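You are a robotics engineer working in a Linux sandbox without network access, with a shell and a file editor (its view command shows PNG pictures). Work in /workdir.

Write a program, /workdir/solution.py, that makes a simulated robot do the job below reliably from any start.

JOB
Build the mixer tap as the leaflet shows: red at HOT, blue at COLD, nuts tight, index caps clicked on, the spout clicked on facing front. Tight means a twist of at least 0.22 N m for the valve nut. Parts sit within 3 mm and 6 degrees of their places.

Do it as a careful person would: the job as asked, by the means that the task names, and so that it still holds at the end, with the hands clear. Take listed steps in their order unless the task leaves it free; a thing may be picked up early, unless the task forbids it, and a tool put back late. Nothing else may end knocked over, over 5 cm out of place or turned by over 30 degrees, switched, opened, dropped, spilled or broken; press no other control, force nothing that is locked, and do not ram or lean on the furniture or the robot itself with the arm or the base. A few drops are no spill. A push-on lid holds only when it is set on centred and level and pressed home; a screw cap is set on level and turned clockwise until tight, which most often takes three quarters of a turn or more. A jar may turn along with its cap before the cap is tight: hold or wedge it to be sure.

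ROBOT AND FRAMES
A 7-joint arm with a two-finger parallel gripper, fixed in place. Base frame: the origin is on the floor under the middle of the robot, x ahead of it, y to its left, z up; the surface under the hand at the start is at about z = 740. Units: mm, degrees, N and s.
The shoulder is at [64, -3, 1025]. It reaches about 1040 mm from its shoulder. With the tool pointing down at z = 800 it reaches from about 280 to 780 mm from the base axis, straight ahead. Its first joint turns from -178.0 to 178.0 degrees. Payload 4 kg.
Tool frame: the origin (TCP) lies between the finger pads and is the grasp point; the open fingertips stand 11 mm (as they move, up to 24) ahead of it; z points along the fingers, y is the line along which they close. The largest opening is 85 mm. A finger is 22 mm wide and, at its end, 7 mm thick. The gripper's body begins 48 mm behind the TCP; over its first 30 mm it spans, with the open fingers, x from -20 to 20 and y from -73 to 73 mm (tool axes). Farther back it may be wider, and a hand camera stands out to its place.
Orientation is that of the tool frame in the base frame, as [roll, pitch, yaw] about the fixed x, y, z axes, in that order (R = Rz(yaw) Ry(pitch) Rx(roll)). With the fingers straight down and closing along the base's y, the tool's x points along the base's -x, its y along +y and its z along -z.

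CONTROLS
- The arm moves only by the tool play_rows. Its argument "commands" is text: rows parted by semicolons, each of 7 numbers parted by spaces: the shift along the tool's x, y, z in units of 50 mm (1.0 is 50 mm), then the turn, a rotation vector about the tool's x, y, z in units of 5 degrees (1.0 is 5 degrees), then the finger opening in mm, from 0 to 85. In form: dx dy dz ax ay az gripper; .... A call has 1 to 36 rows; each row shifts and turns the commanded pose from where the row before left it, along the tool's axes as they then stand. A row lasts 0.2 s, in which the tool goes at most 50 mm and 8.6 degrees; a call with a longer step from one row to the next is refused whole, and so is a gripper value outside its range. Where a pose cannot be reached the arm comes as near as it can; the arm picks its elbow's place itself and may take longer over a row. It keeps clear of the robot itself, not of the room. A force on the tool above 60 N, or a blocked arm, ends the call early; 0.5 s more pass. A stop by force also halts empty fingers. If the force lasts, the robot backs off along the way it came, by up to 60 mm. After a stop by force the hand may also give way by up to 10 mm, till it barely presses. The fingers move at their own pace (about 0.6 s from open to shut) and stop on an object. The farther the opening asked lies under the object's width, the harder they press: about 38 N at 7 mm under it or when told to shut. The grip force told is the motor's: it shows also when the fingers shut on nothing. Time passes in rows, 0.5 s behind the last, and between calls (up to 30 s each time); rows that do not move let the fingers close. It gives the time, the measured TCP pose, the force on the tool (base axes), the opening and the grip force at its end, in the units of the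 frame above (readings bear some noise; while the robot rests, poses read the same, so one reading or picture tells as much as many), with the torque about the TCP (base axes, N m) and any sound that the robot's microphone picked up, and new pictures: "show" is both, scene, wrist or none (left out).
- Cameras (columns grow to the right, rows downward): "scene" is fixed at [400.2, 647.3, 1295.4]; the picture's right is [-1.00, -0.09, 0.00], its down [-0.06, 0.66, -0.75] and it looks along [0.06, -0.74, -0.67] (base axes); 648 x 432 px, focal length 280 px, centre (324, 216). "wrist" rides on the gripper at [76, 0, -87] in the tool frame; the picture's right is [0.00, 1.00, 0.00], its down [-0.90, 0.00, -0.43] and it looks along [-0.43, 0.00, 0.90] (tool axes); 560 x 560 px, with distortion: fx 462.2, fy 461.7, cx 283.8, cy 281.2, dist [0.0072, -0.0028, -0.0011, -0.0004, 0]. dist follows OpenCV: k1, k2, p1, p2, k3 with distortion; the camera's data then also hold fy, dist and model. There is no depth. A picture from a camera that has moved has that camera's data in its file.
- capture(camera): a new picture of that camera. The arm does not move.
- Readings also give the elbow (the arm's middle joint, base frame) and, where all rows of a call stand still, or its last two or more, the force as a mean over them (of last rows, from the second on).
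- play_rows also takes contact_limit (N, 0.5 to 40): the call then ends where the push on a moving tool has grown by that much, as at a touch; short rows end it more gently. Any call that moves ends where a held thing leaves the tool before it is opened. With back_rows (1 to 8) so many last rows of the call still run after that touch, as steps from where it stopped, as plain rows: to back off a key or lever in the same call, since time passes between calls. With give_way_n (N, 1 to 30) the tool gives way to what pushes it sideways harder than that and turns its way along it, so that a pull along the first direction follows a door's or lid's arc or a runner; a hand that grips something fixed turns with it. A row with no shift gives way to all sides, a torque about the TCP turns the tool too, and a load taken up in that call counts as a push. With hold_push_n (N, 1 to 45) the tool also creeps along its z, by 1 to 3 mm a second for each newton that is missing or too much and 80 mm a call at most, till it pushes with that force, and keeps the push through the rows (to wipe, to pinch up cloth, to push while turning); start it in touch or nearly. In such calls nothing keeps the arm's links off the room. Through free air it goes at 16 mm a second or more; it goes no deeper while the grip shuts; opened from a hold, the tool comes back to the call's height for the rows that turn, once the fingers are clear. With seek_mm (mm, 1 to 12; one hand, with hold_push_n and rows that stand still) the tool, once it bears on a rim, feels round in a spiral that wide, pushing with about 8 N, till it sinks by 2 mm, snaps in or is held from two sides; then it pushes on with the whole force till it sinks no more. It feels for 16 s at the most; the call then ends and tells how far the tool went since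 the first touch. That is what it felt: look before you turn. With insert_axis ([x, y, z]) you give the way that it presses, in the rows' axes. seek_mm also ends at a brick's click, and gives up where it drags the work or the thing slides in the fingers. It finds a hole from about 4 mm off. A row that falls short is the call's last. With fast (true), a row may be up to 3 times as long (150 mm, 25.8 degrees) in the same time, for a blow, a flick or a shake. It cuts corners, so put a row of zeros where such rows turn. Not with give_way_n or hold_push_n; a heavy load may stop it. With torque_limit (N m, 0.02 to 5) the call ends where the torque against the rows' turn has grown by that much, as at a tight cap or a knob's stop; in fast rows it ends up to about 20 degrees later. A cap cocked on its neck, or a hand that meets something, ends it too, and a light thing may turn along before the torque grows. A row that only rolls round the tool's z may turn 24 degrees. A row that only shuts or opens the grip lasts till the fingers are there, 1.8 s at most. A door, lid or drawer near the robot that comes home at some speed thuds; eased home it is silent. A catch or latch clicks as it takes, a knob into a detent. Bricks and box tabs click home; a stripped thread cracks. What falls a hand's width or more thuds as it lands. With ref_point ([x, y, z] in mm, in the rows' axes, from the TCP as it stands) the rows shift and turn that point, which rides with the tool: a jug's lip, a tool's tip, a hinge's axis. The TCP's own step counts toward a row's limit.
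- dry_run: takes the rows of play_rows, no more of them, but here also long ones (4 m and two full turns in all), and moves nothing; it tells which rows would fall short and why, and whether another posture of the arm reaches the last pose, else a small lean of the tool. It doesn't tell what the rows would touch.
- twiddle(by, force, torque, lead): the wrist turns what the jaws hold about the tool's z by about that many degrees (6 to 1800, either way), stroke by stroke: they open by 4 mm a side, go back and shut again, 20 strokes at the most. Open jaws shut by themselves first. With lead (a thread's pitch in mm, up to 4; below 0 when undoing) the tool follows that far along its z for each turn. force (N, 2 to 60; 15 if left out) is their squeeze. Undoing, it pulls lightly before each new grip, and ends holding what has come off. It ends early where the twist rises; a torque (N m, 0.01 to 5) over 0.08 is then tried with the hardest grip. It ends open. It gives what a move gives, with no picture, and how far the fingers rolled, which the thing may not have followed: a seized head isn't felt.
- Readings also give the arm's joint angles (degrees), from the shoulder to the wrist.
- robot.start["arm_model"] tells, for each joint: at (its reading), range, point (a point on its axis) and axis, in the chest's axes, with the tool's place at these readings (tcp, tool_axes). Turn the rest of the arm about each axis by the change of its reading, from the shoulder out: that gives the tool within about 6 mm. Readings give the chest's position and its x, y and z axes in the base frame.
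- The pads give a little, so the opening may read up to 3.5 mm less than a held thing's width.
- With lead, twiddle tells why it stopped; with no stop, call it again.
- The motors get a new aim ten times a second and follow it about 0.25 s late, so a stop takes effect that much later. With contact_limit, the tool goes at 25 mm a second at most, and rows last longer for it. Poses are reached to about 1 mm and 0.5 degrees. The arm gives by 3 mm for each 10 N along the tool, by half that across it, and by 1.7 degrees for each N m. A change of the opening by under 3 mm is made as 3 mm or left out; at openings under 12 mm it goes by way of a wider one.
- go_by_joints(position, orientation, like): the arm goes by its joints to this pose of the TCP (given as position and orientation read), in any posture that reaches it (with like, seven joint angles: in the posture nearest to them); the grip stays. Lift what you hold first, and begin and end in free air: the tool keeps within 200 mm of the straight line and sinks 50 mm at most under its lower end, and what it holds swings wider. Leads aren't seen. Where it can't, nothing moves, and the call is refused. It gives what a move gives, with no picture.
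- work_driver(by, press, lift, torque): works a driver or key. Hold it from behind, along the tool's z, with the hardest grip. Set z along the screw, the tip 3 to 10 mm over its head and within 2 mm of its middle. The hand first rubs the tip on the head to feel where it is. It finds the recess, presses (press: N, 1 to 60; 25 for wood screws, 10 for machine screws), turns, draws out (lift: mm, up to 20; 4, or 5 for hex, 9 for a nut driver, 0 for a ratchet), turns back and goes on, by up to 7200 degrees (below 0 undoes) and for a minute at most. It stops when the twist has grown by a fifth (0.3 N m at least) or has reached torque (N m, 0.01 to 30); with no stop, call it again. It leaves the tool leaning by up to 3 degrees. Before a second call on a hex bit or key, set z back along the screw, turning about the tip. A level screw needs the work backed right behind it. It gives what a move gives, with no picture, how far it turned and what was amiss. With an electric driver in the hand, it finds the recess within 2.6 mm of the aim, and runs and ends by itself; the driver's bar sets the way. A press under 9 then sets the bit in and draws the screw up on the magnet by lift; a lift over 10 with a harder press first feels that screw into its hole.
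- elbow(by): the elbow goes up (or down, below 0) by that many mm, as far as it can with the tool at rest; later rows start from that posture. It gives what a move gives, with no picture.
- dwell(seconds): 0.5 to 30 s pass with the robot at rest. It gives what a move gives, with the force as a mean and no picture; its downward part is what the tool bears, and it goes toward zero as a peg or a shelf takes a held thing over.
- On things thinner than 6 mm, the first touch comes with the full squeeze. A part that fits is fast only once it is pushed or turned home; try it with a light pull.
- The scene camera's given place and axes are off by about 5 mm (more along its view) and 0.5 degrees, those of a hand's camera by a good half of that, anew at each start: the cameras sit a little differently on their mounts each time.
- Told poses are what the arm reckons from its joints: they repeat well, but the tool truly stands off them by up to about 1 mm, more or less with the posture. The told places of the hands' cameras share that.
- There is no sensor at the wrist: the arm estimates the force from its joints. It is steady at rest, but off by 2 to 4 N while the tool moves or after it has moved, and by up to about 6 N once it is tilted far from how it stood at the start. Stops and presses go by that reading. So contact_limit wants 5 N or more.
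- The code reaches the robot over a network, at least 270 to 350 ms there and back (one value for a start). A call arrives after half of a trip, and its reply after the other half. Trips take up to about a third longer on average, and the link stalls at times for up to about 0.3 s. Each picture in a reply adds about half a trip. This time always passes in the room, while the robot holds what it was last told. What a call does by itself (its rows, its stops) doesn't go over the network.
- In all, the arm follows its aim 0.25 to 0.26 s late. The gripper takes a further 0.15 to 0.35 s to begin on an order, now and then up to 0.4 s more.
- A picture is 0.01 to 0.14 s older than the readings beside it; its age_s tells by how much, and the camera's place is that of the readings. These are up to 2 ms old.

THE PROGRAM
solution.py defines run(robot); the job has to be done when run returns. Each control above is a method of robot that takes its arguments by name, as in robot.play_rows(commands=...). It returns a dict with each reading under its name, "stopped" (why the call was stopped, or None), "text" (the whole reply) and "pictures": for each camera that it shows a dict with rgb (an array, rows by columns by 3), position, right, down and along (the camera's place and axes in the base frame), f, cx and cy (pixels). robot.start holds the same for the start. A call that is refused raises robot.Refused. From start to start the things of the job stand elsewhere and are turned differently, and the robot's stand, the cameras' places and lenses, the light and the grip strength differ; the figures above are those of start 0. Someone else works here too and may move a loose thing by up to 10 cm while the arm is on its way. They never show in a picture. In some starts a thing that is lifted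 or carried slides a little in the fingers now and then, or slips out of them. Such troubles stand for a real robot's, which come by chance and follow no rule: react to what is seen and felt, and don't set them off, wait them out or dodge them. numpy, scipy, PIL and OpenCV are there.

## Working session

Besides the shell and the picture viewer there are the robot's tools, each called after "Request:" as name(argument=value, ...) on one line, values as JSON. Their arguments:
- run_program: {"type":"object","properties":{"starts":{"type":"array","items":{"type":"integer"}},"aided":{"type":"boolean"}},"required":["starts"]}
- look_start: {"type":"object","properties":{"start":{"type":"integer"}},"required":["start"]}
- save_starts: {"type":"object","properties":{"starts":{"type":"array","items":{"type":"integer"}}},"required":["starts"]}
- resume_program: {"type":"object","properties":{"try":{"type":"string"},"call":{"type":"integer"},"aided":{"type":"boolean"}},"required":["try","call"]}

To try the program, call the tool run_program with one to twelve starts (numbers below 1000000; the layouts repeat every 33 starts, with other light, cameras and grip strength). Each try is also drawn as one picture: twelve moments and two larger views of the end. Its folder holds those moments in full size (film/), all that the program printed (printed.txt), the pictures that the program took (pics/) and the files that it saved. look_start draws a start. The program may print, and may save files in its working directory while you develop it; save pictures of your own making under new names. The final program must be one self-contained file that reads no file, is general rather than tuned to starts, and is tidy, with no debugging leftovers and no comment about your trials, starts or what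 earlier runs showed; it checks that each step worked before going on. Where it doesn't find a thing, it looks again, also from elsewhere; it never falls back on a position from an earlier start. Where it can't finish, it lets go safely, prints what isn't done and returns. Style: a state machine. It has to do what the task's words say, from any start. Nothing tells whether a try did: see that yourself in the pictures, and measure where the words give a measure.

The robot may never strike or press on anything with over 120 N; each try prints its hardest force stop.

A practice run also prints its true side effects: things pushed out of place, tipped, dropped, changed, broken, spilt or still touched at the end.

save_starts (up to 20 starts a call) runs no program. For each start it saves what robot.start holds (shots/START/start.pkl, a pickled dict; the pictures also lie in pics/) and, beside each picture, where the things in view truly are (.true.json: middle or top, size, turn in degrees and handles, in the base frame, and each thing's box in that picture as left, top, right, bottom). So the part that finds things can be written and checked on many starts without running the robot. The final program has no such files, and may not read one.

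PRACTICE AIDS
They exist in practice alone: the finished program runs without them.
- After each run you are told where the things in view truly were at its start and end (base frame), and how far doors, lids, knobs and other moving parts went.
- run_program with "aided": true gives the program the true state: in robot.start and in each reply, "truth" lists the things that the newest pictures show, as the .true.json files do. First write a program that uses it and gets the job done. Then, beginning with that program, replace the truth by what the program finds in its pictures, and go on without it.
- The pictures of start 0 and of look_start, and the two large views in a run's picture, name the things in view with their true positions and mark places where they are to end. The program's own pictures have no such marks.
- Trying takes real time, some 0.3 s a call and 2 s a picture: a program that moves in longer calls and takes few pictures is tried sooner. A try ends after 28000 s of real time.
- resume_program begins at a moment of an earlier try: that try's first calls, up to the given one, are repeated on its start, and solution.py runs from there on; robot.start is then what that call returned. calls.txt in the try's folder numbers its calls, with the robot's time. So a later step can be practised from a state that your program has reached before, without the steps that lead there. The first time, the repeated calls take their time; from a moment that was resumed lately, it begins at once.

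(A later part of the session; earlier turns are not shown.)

```bash
cd /workdir && cat src/60_job.py
```

```text
# ---------------------------------------------------------------- the job

TOUCH = 10.0            # N at which a part that is being fitted has met something
BUMP = 14.0             # N at which the moving hand has met something
MOST_PUSH = 32.0        # N on a part that has to click
MOST_TORQUE = 1.0       # N m on a part that is being aimed
MOST_TWIST = 6.0        # degrees by which a handle or the spout may stand askew
MOST_SETBACKS = 20      # in one step
SURVEY_HEIGHT = 450.0
# The spots that are photographed, in the plate's frame, and the slant of the view; glare spoils any one view.
SURVEY = ([(-130, y, 0) for y in (330, 110, -110, -330)] + [(150, y, 0) for y in (-330, -110, 110, 330)]
          + [(110, y, 24) for y in (240, 0, -240)] + [(-70, y, 18) for y in (-240, 0, 240)]
          + [(x, y, 10) for y in (600, -600) for x in (-160, 60)])
# Poses from which the camera is calibrated on the tap: x, y, height, heading and lean in the plate's frame.
CALIBRATION_POSES = [(-60, 0, 190, 0, 40), (0, 0, 210, 0, 0), (0, 0, 210, 95, 0), (0, 90, 160, 90, 0),
                     (0, 0, 210, -95, 0), (0, -90, 160, -90, 0)]


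class Job:
    """The state machine. Each state is a method that returns the next state, or None at the end."""

    def __init__(self, robot):
        self.robot = robot
        self.hand, self.arm, self.world = Hand(robot), Kinematics(robot.start), World()
        self.planner = Planner(self.arm, self.world)
        self.mount = np.zeros(6)
        self.outlooks = []      # the poses from which the bench is surveyed
        self.views = []         # what they showed at first
        self.suspects = []      # where a lost part may be, and how it seems to lie
        self.todo = list(STEPS)
        self.setbacks = 0
        self.part = None        # the part of the present step, where it last stood
        self.access = None      # the hand's way to it
        self.hold = None        # how it sits in the hand, while it does
        self.turned = False     # whether it has been tightened or aimed since it was fitted
        self.next_check = None  # the state that checks it, once it is on the tap

    @property
    def kind(self):
        return self.todo[0][0]

    @property
    def station(self):
        return self.todo[0][1]

    def run(self):
        state = self.seek_tap
        while state:
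            try:
                state = state()
            except (Dropped, Trouble, ValueError, ArithmeticError, self.robot.Refused) as problem:
                state = self.setback(problem)
        for kind, station in self.todo:
            print(f"Not done: {kind.name} ({station})")

    def count_setback(self, problem):
        print(f"{self.kind.name} ({self.station}): {problem}" if self.todo else problem)
        self.setbacks += 1

    def setback(self, problem):
        """Chooses the state in which to go on after something went wrong."""
        self.count_setback(problem)
        self.suspects = []
        if isinstance(problem, Dropped) and self.hold:
            over_its_place = apart(self.foot(), self.world.station(self.station)) < 12
            self.hold = None
            if over_its_place:
                self.count_in()
        if self.setbacks > MOST_SETBACKS + 3:
            return self.let_go
        return self.set_down if self.hold else self.withdraw

    def count_in(self):
        self.part = self.world.seated(self.kind, self.station)
        self.world.fitted.append(self.part)
        self.turned, self.next_check = False, self.check_spout if self.kind is SPOUT else self.check

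    # ------------------------------------------------------------ moving and looking

    def guarded(self, pose, step=10.0, rest=1):
        if self.hand.move(pose, step, rest, contact_limit=BUMP):
            raise Trouble("the hand was stopped on its way")

    def within_reach(self, pose):
        return self.arm.eased(pose) or pose

    def retreat(self, pose, step=10.0):
        self.hand.move(self.within_reach(pose), step, 2)

    def close_on(self, width, tolerance=2.5):
        self.hand.grip(0)
        if abs(self.hand.gap - width) > tolerance:
            raise Trouble(f"the fingers closed to {self.hand.gap:.0f} mm, not on it")

    def travel(self, goal):
        """Goes to a pose over whatever stands on the bench. Once risen, it plans anew from how the joints stand."""
        hand = self.hand
        if goal is None or not self.planner.reaches(goal):
            raise Trouble("the place is out of reach")
        if apart3(hand.aim, goal) < 3 and angle_between(hand.aim, goal) < 2:
            return
        spheres = np.vstack([hand_spheres(hand.gap)] + ([self.hold.spheres()] if self.hold else []))
        straight = bool(self.hold) and self.hold.kind is SPOUT
        while True:
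            across, joints = self.planner.route(hand.aim, hand.joints, goal, spheres, straight)
            if apart3(across[0], hand.aim) < 0.5:
                break
            self.guarded(across[0])
        if hand.play(across[1:]) if joints is None else hand.swing(across, joints):
            self.planner.floor = max(across[0][0][2], across[-1][0][2]) + 90
            raise Trouble("the arm was stopped on its way")
        if apart3(hand.aim, goal) > 0.5:
            self.guarded(goal, rest=2)

    def look(self, pose=None):
        if pose is not None:
            self.travel(pose)
        picture = self.robot.capture(camera="wrist")["pictures"]["wrist"]
        return View(picture, self.hand.pose, self.hand.gap, self.mount)

    def look_down(self, spots, height=SURVEY_HEIGHT, slant=0.0):
        """Views of these spots on the bench, as far as the arm reaches."""
        self.hand.grip(85)
        poses = [self.planner.view(spot, height, slant) for spot in spots]
        return [self.look(pose) for pose in poses if pose]

    def look_closely(self, part):
        """Unhindered views of a part from up to four sides; along its axis where it lies on its side."""
        planner, middle = self.planner, part.spots.mean(0)
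        blocks = self.world.blocks(without=Thing(part.foot, 0, part.kind))
        facing = self.arm.azimuth(middle)
        first = bearing(part.axes[:, 2]) if 30 < part.tilt < 150 else facing + 40
        distance = 400 if part.kind is SPOUT else 260
        poses = []
        for heading in sorted(first + np.arange(0, 360, 90), key=lambda heading: wrap(heading - facing)):
            tries = [planner.view(middle, distance + back, slant, heading + aside)
                     for back, slant in ((0, 27), (60, 12)) for aside in (0, 30, -30)]
            poses += [pose for pose in tries if pose and planner.sees(pose, middle, blocks)][:1]
        if len(poses) < 2:
            poses += [planner.view(middle, distance + 80, slant) for slant in (0, 30)]
        self.hand.grip(85)
        return [self.look(pose) for pose in poses if pose]

    def look_at_stand(self):
        """The spout, if it is on its stand."""
        stand = self.world.stand
        views = self.look_down([stand.point([0, ARCH, 0])], 420, 20)
        return views and spout_on_stand(views, stand)

    def reach_for(self, part):
        """Chooses the upright hand's way to a part on the tap, and returns the poses on it."""
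        self.access = self.planner.access(Hold.planned(part.kind, 0), part)
        if not self.access:
            raise Trouble("there is no room for the hand above it")
        return self.planner.ends(self.access, part.place)

    def foot(self):
        """Where the held part's foot is."""
        position, rotation = self.hand.pose
        return position + rotation @ self.hold.foot

    # ------------------------------------------------------------ states: getting to know the bench

    def seek_tap(self):
        """Sweeps over the bench, first towards the robot's front, till two sockets show the tap's labels."""
        start, sockets = self.arm.azimuth(self.robot.start["position"]), []
        for radius, swing in itertools.product((560, 700, 630), (0, -20, -40, -60, -80, -100, 20, 40, 60, 80)):
            spot = self.arm.shoulder + about_z(start + swing * np.copysign(1, start)) @ [radius, 0, 0]
            for view in self.look_down([at_height(spot, BENCH)], 480, 18):
                for socket in find_sockets(view):
                    for tap in [plate_between(socket, other) for other in sockets
                                if abs(apart(socket, other) - 2 * SOCKET_Y) < 8]:
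                        for side in [hot_side(closer, tap) for closer in self.look_down([tap.place], 480, 18)]:
                            if side:
                                self.world.tap, self.world.hot_side = tap, side
                                return self.survey
                    sockets.append(socket)
        print("The tap was not found.")
        return None

    def survey(self):
        """Photographs the bench round the tap and finds the tall things in the arm's way."""
        world = self.world
        self.outlooks = [pose for x, y, slant in SURVEY
                         if (pose := self.planner.view(world.tap.point([x, y, 0]), SURVEY_HEIGHT, slant))]
        self.views = [self.look(pose) for pose in self.outlooks]
        world.leaflet = find_leaflet(self.views, world.tap)
        for spot in ((125, -60, 0), (125, 60, 0), (125, -180, 0), (125, 180, 0)):
            world.stand = world.stand or find_stand(self.look_down([world.tap.point(spot)], 420, 20), world.tap)
        if not world.stand:
            raise Trouble("the spout's stand was not found")
        world.loose = [world.stand]
        return self.calibrate

    def calibrate(self):
        """Measures the tap and the camera's mount from all round, then lists the loose parts."""
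        world = self.world
        poses = [(world.tap.point(pose[:3]), attitude(world.tap.yaw + pose[3], pose[4])) for pose in CALIBRATION_POSES]
        views = [self.look(pose) for pose in poses if self.planner.reaches(pose)]
        mount, tap, share = calibrate(views + self.views[1:3], world.tap)
        if share < 0.5:
            raise Trouble("the tap does not match its pictures")
        self.mount, world.tap = mount, tap
        for view in self.views:
            view.remount(mount)
        world.leaflet = world.leaflet and fit_leaflet(self.views, world.leaflet)
        world.take_stock(self.views)
        world.upright = [part.place for part in world.loose]
        return self.choose

    # ------------------------------------------------------------ states: one part

    def choose(self):
        """Chooses the part for the present step, and how to grip it."""
        parts = [part for part in self.world.loose if part.kind is self.kind]
        ways = [(access, part) for part in parts
                if self.world.trusts(part) and (access := self.planner.grasp(part, self.station))]
        if ways:
            self.access, self.part = min(ways, key=lambda way: way[0].cost - 30 * min(way[1].score, SURE))
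            return self.approach
        self.suspects = [Fallen.like(part) for part in parts]
        return self.examine if parts else self.search

    def approach(self):
        """Goes to the part and measures its place from close by."""
        part = self.part
        on_stand = self.look_at_stand() if self.kind is SPOUT else None
        self.hand.grip(open_for(self.kind))
        view = self.look(self.planner.ends(self.access, part.place)[0])
        seen = on_stand if self.kind is SPOUT else find_again(view, part)
        if not seen:
            raise Trouble("it is not where it was seen")
        part.place, part.yaw = seen.place, seen.yaw
        self.world.notice(view, 150)
        self.access.heading = min(self.planner.headings(self.access.hold, part),
                                  key=lambda heading: abs(wrap(heading - self.access.heading)))
        return self.grasp

    def grasp(self):
        hand, planned = self.hand, self.access.hold
        _, gate, pose = self.planner.ends(self.access, self.part.place)
        self.planner.misses.append(pose)    # till the fingers have it
        self.guarded(self.within_reach(backed(gate, 0.6 * LOOK_BACK)))
        self.guarded(gate)
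        if self.access.slide.any():
            self.guarded(pose)
        self.close_on(self.kind.width)
        self.planner.misses.pop()
        position, rotation = hand.pose
        foot = planned.foot if self.kind is HANDLE else rotation.T @ (self.part.place - position) * [1, 0, 1]
        self.hold = Hold(self.kind, planned.lean, foot)
        self.world.clear_spot(self.kind, self.part.place)
        hand.move(gate, 6, 0)
        self.retreat(lifted(gate, 45), 8)
        return self.carry

    def carry(self):
        """Brings the part over its place on the tap."""
        self.access = self.planner.placing(self.hold, self.station)
        if not self.access:
            raise Trouble("its place is out of reach")
        self.travel(self.hold.pose(self.planner.hover(self.kind, self.station), self.access.heading))
        return self.fit

    def fit(self):
        """Lowers the part till it rests; where it sticks at the rim, the hand feels for the way in.

        The spout is only set on loosely, to be aimed before it clicks.
        """
        hand, kind = self.hand, self.kind
        hand.snapped = False
        lowest = self.world.station(self.station, kind.seat + (4 if kind is SPOUT else -10))
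        bottom, _ = self.hold.pose(lowest, self.access.heading)
        for width in (5, 8, 12, None):
            hand.shift((bottom - hand.aim[0]) * UP, 2, 0, contact_limit=TOUCH)
            if hand.snapped or self.foot()[2] - BENCH < kind.entry - 4:
                return self.release
            if width:
                hand.seek(width)
        raise Trouble("it does not go on")

    def push_home(self):
        hand = self.hand
        for _ in range(9):
            if hand.snapped or hand.force[2] > MOST_PUSH:
                break
            hand.shift(-3 * UP, 1.5)
        return hand.snapped

    def let_off(self):
        """Opens the hand on a part that has come to rest, and backs it off."""
        self.hand.unload()
        self.hand.grip(open_for(self.kind))
        self.hold = None
        self.retreat(backed(self.hand.aim, LOOK_BACK))

    def release(self):
        self.let_off()
        self.count_in()
        return self.tighten if self.kind is NUT else self.next_check

    def check(self):
        """Feels with the fingertips how high the part sits. A cap that has not clicked is pressed home."""
        hand, kind, part = self.hand, self.kind, self.part
        above, _, (_, rotation) = self.reach_for(part)
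        self.travel(above)
        hand.grip(kind.straddle)
        seated = part.point([0, 0, kind.height + fingertip(kind.straddle) - NUT_TRAVEL * (kind is NUT)])
        if not hand.move((seated + 12 * UP, rotation), 10, 0, contact_limit=TOUCH):
            hand.move((seated - 14 * UP, rotation), 2, 0, contact_limit=TOUCH)
        clicked = not kind.clicks or hand.pose[0][2] > seated[2] - 2.5 and self.push_home()
        excess = hand.pose[0][2] - seated[2]
        hand.move(above, 10)
        if abs(excess) < 2.5 and clicked:
            if kind is NUT and not self.turned:
                return self.tighten
            return self.check_handle if kind is HANDLE else self.advance
        self.count_setback(f"its top is felt {excess:+.0f} mm off its place" if clicked else "it does not click")
        if self.setbacks > MOST_SETBACKS:
            return self.finish
        if kind is NUT and 0 < excess < NUT_TRAVEL + 2:
            return self.tighten
        self.world.fitted.remove(part)
        if excess < -2.5:
            return self.search
        part.place[2] += excess
        hand.grip(open_for(kind))
        return self.grasp

    def check_handle(self):
        """Looks whether the handle's arms stand square to the plate."""
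        part, self.next_check = self.part, self.check_handle
        self.hand.grip(open_for(HANDLE))
        view = self.look(self.reach_for(part)[0])
        part.yaw = fit_upright(arms_outline(), [view], [Thing(part.place, yaw) for yaw in range(0, 90, 2)],
                               (0.5, 0.3, 1.5)).yaw
        twist = self.world.twist(part)
        if abs(twist) < (MOST_TWIST if self.turned else MOST_TWIST / 2):
            return self.advance
        if self.turned:
            self.turned = False
            raise Trouble(f"it stands {twist:+.0f} degrees askew")
        return self.aim

    def check_spout(self):
        """Looks whether the spout is on the tap and which way it faces."""
        hand, part = self.hand, self.part
        hand.grip(85)
        poses = [self.planner.view(part.point([0, ARCH, 80]), 330, 30, self.world.tap.yaw + side) for side in (-50, 50)]
        views = [self.look(pose) for pose in poses if pose] or self.look_down([part.place], 400, 20)
        seen = fit_upright(spout_outline(), views, [Thing(part.place, yaw) for yaw in range(0, 360, 3)], (0.7, 1.5, 2))
        if seen.score < 0.04:
            self.world.fitted.remove(part)
            raise Trouble("it is not on the tap")
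        part.yaw = seen.yaw
        if not hand.snapped:
            return self.aim
        if abs(self.world.twist(part)) < MOST_TWIST:
            return self.advance
        self.count_setback(f"it is locked {self.world.twist(part):+.0f} degrees off the front")
        return self.finish

    def aim(self):
        """Turns a handle square, or the loose spout to the front, where it is pushed down till it clicks."""
        hand, kind, part = self.hand, self.kind, self.part
        access = self.planner.grasp(part)
        if not access:
            raise Trouble("there is no room to turn it")
        above, _, pose = self.planner.ends(access, part.place)
        hand.grip(open_for(kind))
        self.travel(above)
        self.guarded(pose)
        self.close_on(kind.width)
        twist = self.world.twist(part)
        hand.play([access.hold.pose(part.place, access.heading - share * twist)
                   for share in np.linspace(0, 1, 4 + int(abs(twist) / 3))], torque_limit=MOST_TORQUE)
        part.yaw -= twist
        if kind is SPOUT and not self.push_home():
            raise Trouble("it does not click")
        self.turned = True
        self.let_off()
        return self.next_check

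    def tighten(self):
        """Turns the nut down stroke by stroke, till two strokes in a row end at the tight twist."""
        hand, hold = self.hand, Hold.planned(NUT, 0)
        first, length = self.planner.nut_stroke(self.part.place)

        def pose(turned, heading):
            return hold.pose(self.part.place - min(NUT_PITCH * turned / 360, NUT_TRAVEL) * UP, heading)

        hand.grip(open_for(NUT))
        self.travel(lifted(pose(0, first), 60))
        self.guarded(pose(0, first))
        turned, stops = 0.0, 0
        while stops < 2:
            if turned > 2500:
                raise Trouble("it does not screw down")
            self.close_on(NUT.width)
            stopped = hand.play([pose(turned + angle, first - angle) for angle in range(15, length + 1, 15)],
                                torque_limit=NUT_TORQUE)
            stroke = wrap(first - length / 2 - bearing(hand.aim[1][:, 0])) + length / 2
            turned += stroke
            stops = 0 if not stopped else stops + 1 if stroke < 45 else 1
            hand.grip(open_for(NUT))
            hand.move(pose(turned, first - stroke), 6, 0)
            if stops < 2:
                hand.play([pose(turned, first - angle) for angle in np.linspace(stroke, 0, int(stroke / 20) + 2)[1:]])
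                hand.trim()
        self.turned = True
        hand.move(lifted(hand.aim, LOOK_BACK), 10)
        return self.check

    def advance(self):
        """Goes on to the next step. After the last, the handles are looked at again, as they turn at a touch."""
        if self.todo.pop(0)[0] is SPOUT:
            self.todo = [step for step in STEPS if step[0] is HANDLE]
        self.setbacks, self.turned, self.hand.snapped = 0, False, False
        if not self.todo:
            return self.finish
        self.part = self.world.fitted_at(self.kind, self.station)
        return self.check_handle if self.part else self.choose

    # ------------------------------------------------------------ states: a part that has moved or fallen

    def search(self):
        """Photographs the bench again and lists what has changed there and may be the part."""
        world = self.world
        world.loose = [part for part in world.loose if part.kind is not SPOUT or self.kind is not SPOUT]
        if self.kind is SPOUT and self.look_at_stand():
            world.loose.append(world.stand)
            world.upright.append(world.stand.place)
            return self.choose
        self.hand.grip(85)
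        views = [self.look(pose) for pose in self.outlooks]
        spots = world.tap.point([(x, y, 0) for x, y, _ in SURVEY[:8]]) + about_z(100 * self.setbacks) @ [45, 0, 0]
        world.take_stock(views + (self.look_down(spots) if self.setbacks % 3 == 2 else []))
        grid = world.tap.point([[(x, y, 10) for x in range(-400, 421, 3)] for y in range(-860, 861, 3)])
        poses = []
        for place in find_changes(views, self.views, grid)[:6]:
            seeing = [view for view in views if view.sample(view.clear, view.project(place))]
            poses += [find_pose(self.kind, sorted(seeing, key=lambda view: apart(view.position, place))[:3], place)
                      ] if seeing else []
        self.suspects = sorted((pose for pose in poses if pose.score > 0.02), key=lambda pose: -pose.score)[:3]
        self.suspects += [Fallen.like(part) for part in world.loose if part.kind is self.kind]
        return self.examine

    def examine(self):
        """Looks closely at where the part may be, to learn whether it is there and how it lies."""
        world, kind = self.world, self.kind
        if not self.suspects:
            raise Trouble("it is nowhere to be seen")
        guess = self.suspects.pop(0)
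        views = self.look_closely(guess)
        part = views and find_pose(kind, views, guess.waist, [(guess.foot, guess.axes)])
        if not part or part.score < 0.04:
            world.loose = [other for other in world.loose
                           if other.kind is not kind or apart(other.place, guess.foot) > 6]
            return self.examine
        if kind is RING and part.tilt > 90:
            part = part.flipped()
        world.clear_spot(kind, part.spots)
        standing = Thing(at_height(part.foot, BENCH), bearing(part.axes[:, 0]), kind, 1.0)
        if part.tilt < 6 and part.foot[2] < BENCH + 5 and self.planner.grasp(standing, self.station):
            world.loose.append(standing)
            world.upright.append(standing.place)
            return self.choose
        self.count_setback(f"it cannot be fitted from where it lies, at a tilt of {part.tilt:.0f} degrees")
        self.part = part
        return self.pick_up

    def pick_up(self):
        """Grips a fallen part at a lean from which it can be turned towards upright."""
        hand, kind = self.hand, self.kind
        grip = self.planner.pick(self.part)
        if not grip:
            return self.drag
        strokes, hold, pose = grip
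        self.planner.misses.append(pose)    # till the fingers have it
        hand.grip(kind.girth + 14)
        self.travel(self.within_reach(backed(pose, LOOK_BACK)))
        self.guarded(self.within_reach(backed(pose, 0.5 * LOOK_BACK)))
        if hand.move(pose, 5, 1, contact_limit=TOUCH):
            if apart3(hand.pose, pose) > 5:
                raise Trouble("the hand met something")
            hand.unload()
        self.close_on(kind.girth, 4)
        self.planner.misses.pop()
        position, rotation = hand.pose
        self.hold = hold
        hold.foot[::2] = (rotation.T @ (self.part.foot - position))[::2]
        self.retreat(lifted(hand.aim, 45), 6)
        return self.carry if kind is SPOUT and not strokes else self.set_down

    def drag(self):
        """Draws a part out of a tight spot: nipped end to end, or under the shut fingertips."""
        hand, way = self.hand, self.planner.drag(self.part)
        if not way:
            raise Trouble("the fingers cannot get at it")
        opening, pose, shift = way
        hand.grip(opening)
        self.travel(backed(pose, 50))
        self.guarded(backed(pose, 12))
        if opening:
            self.guarded(pose, 4)
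            hand.grip(0)
        else:
            if not hand.move(lifted(pose, 4), 2, 0, contact_limit=TOUCH):
                hand.shift(-16 * UP, 2, 0, contact_limit=TOUCH)
            hand.move((hand.pose[0] - 2 * UP, pose[1]), 2)
        hand.shift(shift, 4, contact_limit=BUMP)
        hand.grip(opening)
        hand.move(backed(hand.aim, 50), 10)
        self.part.foot = self.part.foot + shift
        self.suspects = [self.part]
        return self.withdraw

    def set_down(self):
        """Sets the held part on a free place, as nearly upright as the hand can, or back on the spout's stand."""
        hand, hold, stand = self.hand, self.hold, self.world.stand
        if self.part is stand:
            self.suspects, pose = [], hold.pose(stand.place, stand.yaw)
        else:
            rest, pose = self.planner.site(hold, self.foot(), self.station)
            self.suspects = [rest]
        self.travel(lifted(pose, 45))
        hand.move(lifted(pose, -8), 2, 0, contact_limit=TOUCH)
        hand.unload()
        return self.withdraw

    # ------------------------------------------------------------ states: setbacks and the end

    def withdraw(self):
        """Opens the hand and backs it off, to try the step anew or to give up."""
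        hand = self.hand
        hand.grip(hand.gap + 14 * bool(hand.opening == 0))
        self.hold = None
        if hand.pose[0][2] < BENCH + 200:
            self.retreat(backed(hand.aim, 50))
        if self.setbacks > MOST_SETBACKS or not self.todo:
            return self.finish
        if not self.world.upright and not self.world.fitted:
            return self.survey if self.world.tap else self.seek_tap
        if any(part is self.part for part in self.world.fitted):
            return self.next_check
        return self.examine if self.suspects else self.search

    def let_go(self):
        """The last resort: lowers whatever the hand holds till it touches, opens and rises."""
        hand = self.hand
        try:
            if self.hold:
                hand.move((at_height(hand.aim[0], BENCH), hand.aim[1]), 4, 0, contact_limit=TOUCH)
            hand.grip(hand.gap + 14)
            hand.move(backed(hand.aim, LOOK_BACK), 10, contact_limit=BUMP)
        except (Dropped, self.robot.Refused) as problem:
            print(problem)
        return None

    def finish(self):
        """Leaves the hand well clear of the tap."""
        if self.world.tap:
            self.travel(self.planner.view(self.world.tap.place, SURVEY_HEIGHT, 15))
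        return None


def run(robot):
    Job(robot).run()
```

```bash
cd /workdir && cat dev/hooks.py && grep -h -B3 -A3 REFUSED runs/03[0-3]*/log.txt | cut -c1-330 | head -90
```

```text
# ---- development only: logging
import pickle, sys, time, traceback
LOG = open('log.txt', 'w'); SHOTS = []; DEV = dict(extra=True, state='')
def dlog(*a):
    print(*a, file=LOG); LOG.flush()
_print = print
def print(*a, **k):
    if k: _print(*a, **k)
    elif str(a[0]).startswith(('Not done', 'The tap', 'CRASH', 'calls')): DEV.setdefault('said', []).append(' '.join(map(str, a)))
def r1(x): return np.round(np.asarray(x, float), 1).tolist()
class Spy:
    def __init__(s, robot):
        s.r = robot; s.start = robot.start; s.Refused = robot.Refused; s.n = 0; s.job = None; s.T = {}
    def __getattr__(s, name):
        def call(**k):
            try: r = getattr(s.r, name)(**k)
            except s.r.Refused as e:
                dlog('REFUSED', name, e); raise
            s.n += 1
            if name == 'capture':
                j = s.job; pic = r['pictures'][k['camera']]
                SHOTS.append(dict(n=s.n, state=DEV['state'], step=13 - len(j.todo), pic={a: (cv2.imencode('.jpg', b, [1, 98])[1] if a == 'rgb' else b) for a, b in pic.items()}, cam=k['camera'], pose=j.hand.pose, gap=j.hand.gap, mount=j.mount, tap=j.world.tap and (j.world.tap.place, j.world.tap.yaw), truth=r.get('truth'), hold=j.hold and (j.hold.lean, j.hold.foot)))
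                s.truth = r.get('truth') or []
                for t in s.truth:
                    old = s.T.setdefault(t['name'], [])
                    if not any(np.linalg.norm(np.subtract(o['centre'], t['centre'])) < 1.5 and abs(o['tilt'] - t['tilt']) < 3 for o in old):
                        if len(j.todo) < 13 or DEV['state'] not in ('seek_tap', 'survey', 'calibrate'): dlog('      TRUE', t['name'], t['centre'], 'yaw', t['yaw'], 'tilt', t['tilt'], t['foot_top_z'])
                        old.append(t)
                dlog('   #%d capture %d' % (s.n, len(SHOTS) - 1))
            else:
                extra = [l for l in r['text'].split('\n') if not l.startswith(('time', 'position', 'orientation', 'ft_force', 'wrist_torque', 'finger_gap', 'grasp_force', 'joint', 'elbow', 'chest', 'mean force'))]
                dlog('   #%d %s t%.0f' % (s.n, name[:4], r['time']), {a: b for a, b in k.items() if a not in ('commands', 'like', 'position', 'orientation')} or '', 'aim', r1(s.job.hand.aim[0]) if name == 'play_rows' else r1(k.get('position', 0)), 'at', r['position'], r['orientation'], 'F', r['ft_force'], 'T', r['wrist_torque'], 'g', r['finger_gap'], 'q3 %.0f' % r['joint angles'][2], ' | '.join(extra)[:300].replace("the force on the tool changed by as much as was asked; the commanded pose now lies on the row's line, as far along as the tool got", 'TOUCH'))
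            return r
        return call
def spy_state(name):
    f = getattr(Job, name)
    def g(self, *a):
        DEV['state'] = name
        dlog(name.upper(), self.todo[0][0].name + ' ' + self.todo[0][1] if self.todo else '', *a, *(['part', r1(self.part.place), 'yaw %.0f' % self.part.yaw, 'lean', self.access.hold.lean, 'head %.0f' % self.access.heading] if name in ('approach', 'grasp') else []))
        if DEV['extra'] and name in ('carry', 'fit'):
            self.hand.play([self.hand.aim] * 1); self.robot.capture(camera='wrist')
            t = min([t for t in self.robot.truth if t['name'].endswith(self.kind.name)], key=lambda t: apart(t['centre'], self.foot()), default=None)
            if t and self.kind is not SPOUT:
                R = about_z(bearing(self.hand.pose[1][:, 0]))
                dlog('   INHAND', name, self.kind.name, r1((np.array(t['centre']) - self.foot() - UP * t['size'][2] / 2) @ R), 'tilt', t['tilt'], 'gap', self.hand.gap)
        if name == 'calibrate' or name == 'choose' and len(self.todo) == 13: dlog('   tap', r1(self.world.tap.place), round(self.world.tap.yaw, 2), r1(self.mount), [(p.kind.name, r1(p.place[:2]), round(p.score, 2)) for p in self.world.loose])
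        if DEV['extra'] and name in ('setback',) and isinstance(a[0], Dropped):
            self.robot.capture(camera='wrist'); self.robot.capture(camera='scene')
        if name == 'setback' and not isinstance(a[0], (Dropped, Trouble)): dlog('Traceback', repr(a[0]), traceback.format_exception(a[0])[-3:])
        if name in ('aim', 'advance') and self.kind in (HANDLE, SPOUT): dlog('   twist %.1f' % self.world.twist(self.part))
        if name == 'pick_up': dlog('   fallen', r1(self.part.waist), 'axis', np.round(self.part.axes[:, 2], 2).tolist(), 'S %.2f' % self.part.score)
        if name == 'examine': dlog('   suspects', [(r1(p.waist), round(p.tilt), round(float(p.score), 2)) for p in self.suspects])
        if name == 'set_down': dlog('   hold lean', self.hold.lean, r1(self.hold.foot), self.hold.tilts())
        if name == 'carry' and 'inject' in globals(): inject(self)
        if name == 'fit' and 'inject' in globals(): inject_fit(self)
        return f(self, *a)
    setattr(Job, name, g)
for _n in [n for n, f in list(vars(Job).items()) if callable(f) and n not in ('__init__', 'run', 'guarded', 'travel', 'look', 'look_down', 'foot', 'look_closely', 'look_at_stand', 'count_in', 'push_home', 'close_on', 'retreat', 'let_off', 'reach_for', 'within_reach')]: spy_state(_n)
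def run(robot):
    spy = Spy(robot); job = spy.job = Job(spy); DEV['extra'] = 'truth' in robot.start; t0 = time.time()
    try: job.run()
    except Exception: traceback.print_exc(file=LOG); print('CRASH', traceback.format_exc()[-300:])
    finally:
        LOG.flush(); pickle.dump(SHOTS, open('shots.pkl', 'wb')); print('calls', spy.n, 'sim', job.hand.reading['time'], 'real', round(time.time() - t0)); _print(DEV['said'][0], len(DEV['said']) - 1, DEV['said'][-1])
   #32 capture 13
   #33 go_b t52  aim [553.4, -129.9, 1036.8] at [553.7, -129.2, 1036.2] [180.0, -49.2, -14.7] F [3.4, -0.1, 1.8] T [0.01, 0.65, 0.23] g 85.3 q3 -2 
   #34 capture 14
REFUSED go_by_joints it found no way there; nothing moved
   #35 play t56  aim [553.4, -129.9, 1036.8] at [423.0, -131.6, 1059.3] [-179.8, -40.6, -19.9] F [2.2, 0.1, 1.3] T [0.07, 0.47, 0.33] g 85.3 q3 2 
   #36 capture 15
   #37 go_b t59  aim [418.3, 51.6, 1059.2] at [418.5, 51.0, 1059.2] [179.7, -40.6, 8.3] F [2.1, -0.5, 1.0] T [0.01, 0.24, 0.45] g 85.3 q3 -1 
--
   #118 capture 41
   #119 go_b t237  aim [553.4, -129.9, 1036.8] at [553.4, -129.7, 1036.8] [-179.7, -49.4, -14.8] F [3.0, 1.2, 2.3] T [-0.06, 0.71, 0.12] g 85.3 q3 -6 
   #120 capture 42
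REFUSED go_by_joints it found no way there; nothing moved
   #121 play t242  aim [553.4, -129.9, 1036.8] at [423.2, -131.9, 1059.5] [-180.0, -40.5, -20.1] F [2.8, -1.2, 0.5] T [0.2, 0.59, 0.25] g 85.3 q3 3 
   #122 capture 43
   #123 go_b t244  aim [418.3, 51.6, 1059.2] at [417.7, 51.4, 1059.5] [-180.0, -40.3, 8.0] F [3.0, -1.5, 1.1] T [0.11, 0.46, 0.44] g 85.3 q3 0 
--
SET_DOWN blue valve cold
   hold lean 57 [-1.5, -0.0, 26.6] [0, 90]
   #144 play t329 {'contact_limit': 14.0} aim [419.6, -137.8, 816.8] at [418.5, -138.0, 929.2] [162.8, 30.0, -177.2] F [1.1, -0.4, 0.2] T [0.0, 0.14, 0.31] g 22.1 q3 4 
REFUSED go_by_joints it found no way there; nothing moved
   #145 play t337  aim [419.6, -137.8, 930.0] at [484.9, -153.3, 929.0] [-157.6, -52.1, 0.2] F [1.9, 0.1, 1.4] T [-0.19, 0.36, 0.45] g 22.1 q3 -34 
   #146 play t339  aim [485.8, -153.8, 930.0] at [490.2, -159.5, 929.0] [-179.8, -57.1, 26.4] F [2.7, 0.3, 1.0] T [-0.25, 0.38, 0.45] g 22.1 q3 -38 
   #147 play t345 {'contact_limit': 14.0} aim [490.8, -160.0, 930.0] at [490.2, -159.8, 800.4] [-179.5, -57.1, 25.8] F [2.0, 0.8, 1.5] T [-0.21, 0.31, 0.43] g 22.1 q3 23 
--
   #197 capture 66
   #198 go_b t478  aim [553.4, -129.9, 1036.8] at [553.2, -131.0, 1036.3] [-179.9, -49.3, -15.2] F [2.1, -1.4, 0.9] T [0.24, 0.33, 0.33] g 85.3 q3 -0 
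   #199 capture 67
REFUSED go_by_joints it found no way there; nothing moved
   #200 play t482  aim [553.4, -129.9, 1036.8] at [423.3, -131.1, 1059.5] [-179.6, -40.4, -20.0] F [2.5, -0.4, 0.9] T [0.2, 0.51, 0.28] g 85.3 q3 4 
   #201 capture 68
   #202 go_b t484  aim [418.3, 51.6, 1059.2] at [418.0, 52.1, 1059.1] [179.9, -40.5, 7.9] F [2.1, -1.4, 2.2] T [0.19, 0.49, 0.42] g 85.3 q3 -1 
--
   #349 capture 94
   #350 go_b t829  aim [553.4, -129.9, 1036.8] at [553.8, -129.6, 1036.5] [-179.6, -49.4, -15.1] F [3.4, 0.7, 1.4] T [0.17, 0.58, 0.38] g 85.3 q3 -4 
   #351 capture 95
REFUSED go_by_joints it found no way there; nothing moved
   #352 play t832  aim [553.4, -129.9, 1036.8] at [424.0, -131.3, 1059.4] [179.9, -40.4, -19.8] F [2.1, -0.2, 1.6] T [0.23, 0.55, 0.34] g 85.3 q3 3 
   #353 capture 96
   #354 go_b t835  aim [418.3, 51.6, 1059.2] at [418.4, 51.8, 1059.4] [179.9, -40.5, 8.1] F [1.1, -0.6, 1.0] T [0.3, 0.22, 0.56] g 85.3 q3 -1 
--
   #503 capture 123
   #504 go_b t1223  aim [553.4, -129.9, 1036.8] at [553.4, -129.4, 1036.0] [-179.9, -49.4, -14.7] F [3.3, -0.4, 1.8] T [0.16, 0.76, 0.35] g 85.3 q3 -4 
   #505 capture 124
REFUSED go_by_joints it found no way there; nothing moved
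   #506 play t1226  aim [553.4, -129.9, 1036.8] at [423.0, -131.4, 1059.0] [-179.8, -40.6, -20.1] F [3.8, -1.9, 1.5] T [0.35, 0.65, 0.34] g 85.3 q3 3 
   #507 capture 125
   #508 go_b t1229  aim [418.3, 51.6, 1059.2] at [418.4, 51.3, 1058.5] [179.9, -40.4, 8.4] F [2.7, -1.0, 1.0] T [0.11, 0.43, 0.47] g 85.3 q3 -0 
--
SET_DOWN valve shroud hot
   hold lean 147 [-7.1, 0.0, 2.9] [90, 180]
   #529 play t1320 {'contact_limit': 14.0} aim [661.2, 306.8, 810.3] at [661.8, 307.0, 899.8] [180.0, 33.0, 168.3] F [1.9, -1.3, -0.5] T [0.26, 0.46, 0.41] g 49.9 q3 -4 
REFUSED go_by_joints it found no way there; nothing moved
   #530 play t1323  aim [661.2, 306.8, 900.0] at [676.5, 268.5, 867.2] [138.5, 5.3, 126.3] F [1.8, -1.6, 0.1] T [0.14, 0.26, 0.56] g 49.9 q3 -8 
REFUSED go_by_joints it found no way there; nothing moved
   #531 play t1329  aim [676.0, 268.3, 867.6] at [468.9, 277.6, 899.9] [177.3, -58.6, 82.5] F [2.1, 0.8, 0.9] T [-0.4, -0.08, 0.41] g 49.9 q3 -71 
   #532 play t1333 {'contact_limit': 14.0} aim [468.2, 278.1, 900.0] at [469.1, 278.1, 817.7] [179.6, -57.1, 80.6] F [1.3, -0.3, 0.7] T [-0.25, -0.18, 0.34] g 49.9 q3 -61 
   #533 play t1340 {'contact_limit': 10.0} aim [468.2, 278.1, 817.6] at [469.3, 279.6, 771.6] [179.6, -57.1, 80.6] F [0.5, 0.0, 0.7] T [-0.33, -0.16, 0.12] g 49.7 q3 -57 stopped in row 27: TOUCH
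--
   #723 capture 165
   #724 go_b t1826  aim [553.4, -129.9, 1036.8] at [553.0, -129.3, 1036.8] [-179.8, -49.4, -14.6] F [2.6, -0.1, 3.0] T [0.18, 0.83, 0.46] g 85.3 q3 -7 
   #725 capture 166
REFUSED go_by_joints it found no way there; nothing moved
   #726 play t1831  aim [553.4, -129.9, 1036.8] at [423.2, -131.3, 1059.3] [179.9, -40.5, -19.6] F [2.1, -2.0, 1.6] T [0.43, 0.63, 0.49] g 85.3 q3 4 
   #727 capture 167
   #728 go_b t1833  aim [418.3, 51.6, 1059.2] at [417.6, 51.9, 1059.2] [180.0, -40.6, 7.9] F [2.3, -1.0, 0.8] T [0.26, 0.46, 0.59] g 85.3 q3 -0 
--
   #899 capture 205
   #900 go_b t2346  aim [553.4, -129.9, 1036.8] at [553.8, -129.9, 1037.0] [-179.8, -49.2, -14.9] F [3.7, -0.7, 2.1] T [0.15, 0.8, 0.44] g 85.3 q3 -3 
   #901 capture 206
REFUSED go_by_joints it found no way there; nothing moved
   #902 play t2350  aim [553.4, -129.9, 1036.8] at [423.5, -132.4, 1059.2] [179.7, -40.5, -19.7] F [2.6, -0.6, 2.3] T [0.31, 0.67, 0.35] g 85.3 q3 3 
   #903 capture 207
   #904 go_b t2353  aim [418.3, 51.6, 1059.2] at [417.8, 50.6, 1059.7] [179.7, -40.5, 8.4] F [2.0, -1.8, 0.5] T [0.23, 0.36, 0.48] g 85.3 q3 -1 
--
   #951 capture 224
   #952 go_b t2492  aim [553.4, -129.9, 1036.8] at [552.9, -130.0, 1036.7] [-179.8, -49.3, -14.9] F [3.1, -0.1, 1.7] T [0.09, 0.87, 0.34] g 85.3 q3 -4 
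   #953 capture 225
REFUSED go_by_joints it found no way there; nothing moved
   #954 play t2496  aim [553.4, -129.9, 1036.8] at [423.4, -131.2, 1059.4] [179.7, -40.5, -19.4] F [2.9, -1.1, 1.3] T [0.29, 0.63, 0.36] g 85.3 q3 2 
   #955 capture 226
   #956 go_b t2499  aim [418.3, 51.6, 1059.2] at [418.0, 51.5, 1058.9] [179.8, -40.5, 8.4] F [2.6, -1.9, 0.9] T [0.24, 0.41, 0.66] g 85.3 q3 0 
--
   #1008 capture 246
   #1009 go_b t2632  aim [553.4, -129.9, 1036.8] at [553.8, -130.2, 1036.2] [-180.0, -49.2, -14.8] F [3.7, -1.1, 1.1] T [0.07, 0.66, 0.43] g 84.8 q3 -1 
   #1010 capture 247
REFUSED go_by_joints it found no way there; nothing moved
   #1011 play t2636  aim [553.4, -129.9, 1036.8] at [423.4, -131.7, 1058.9] [180.0, -40.4, -19.6] F [3.7, -0.6, 0.5] T [0.2, 0.71, 0.35] g 84.8 q3 4 
   #1012 capture 248
   #1013 go_b t2638  aim [418.3, 51.6, 1059.2] at [418.2, 51.8, 1059.0] [179.7, -40.5, 8.4] F [2.8, -1.0, 0.9] T [0.17, 0.43, 0.61] g 84.8 q3 0 
--
```

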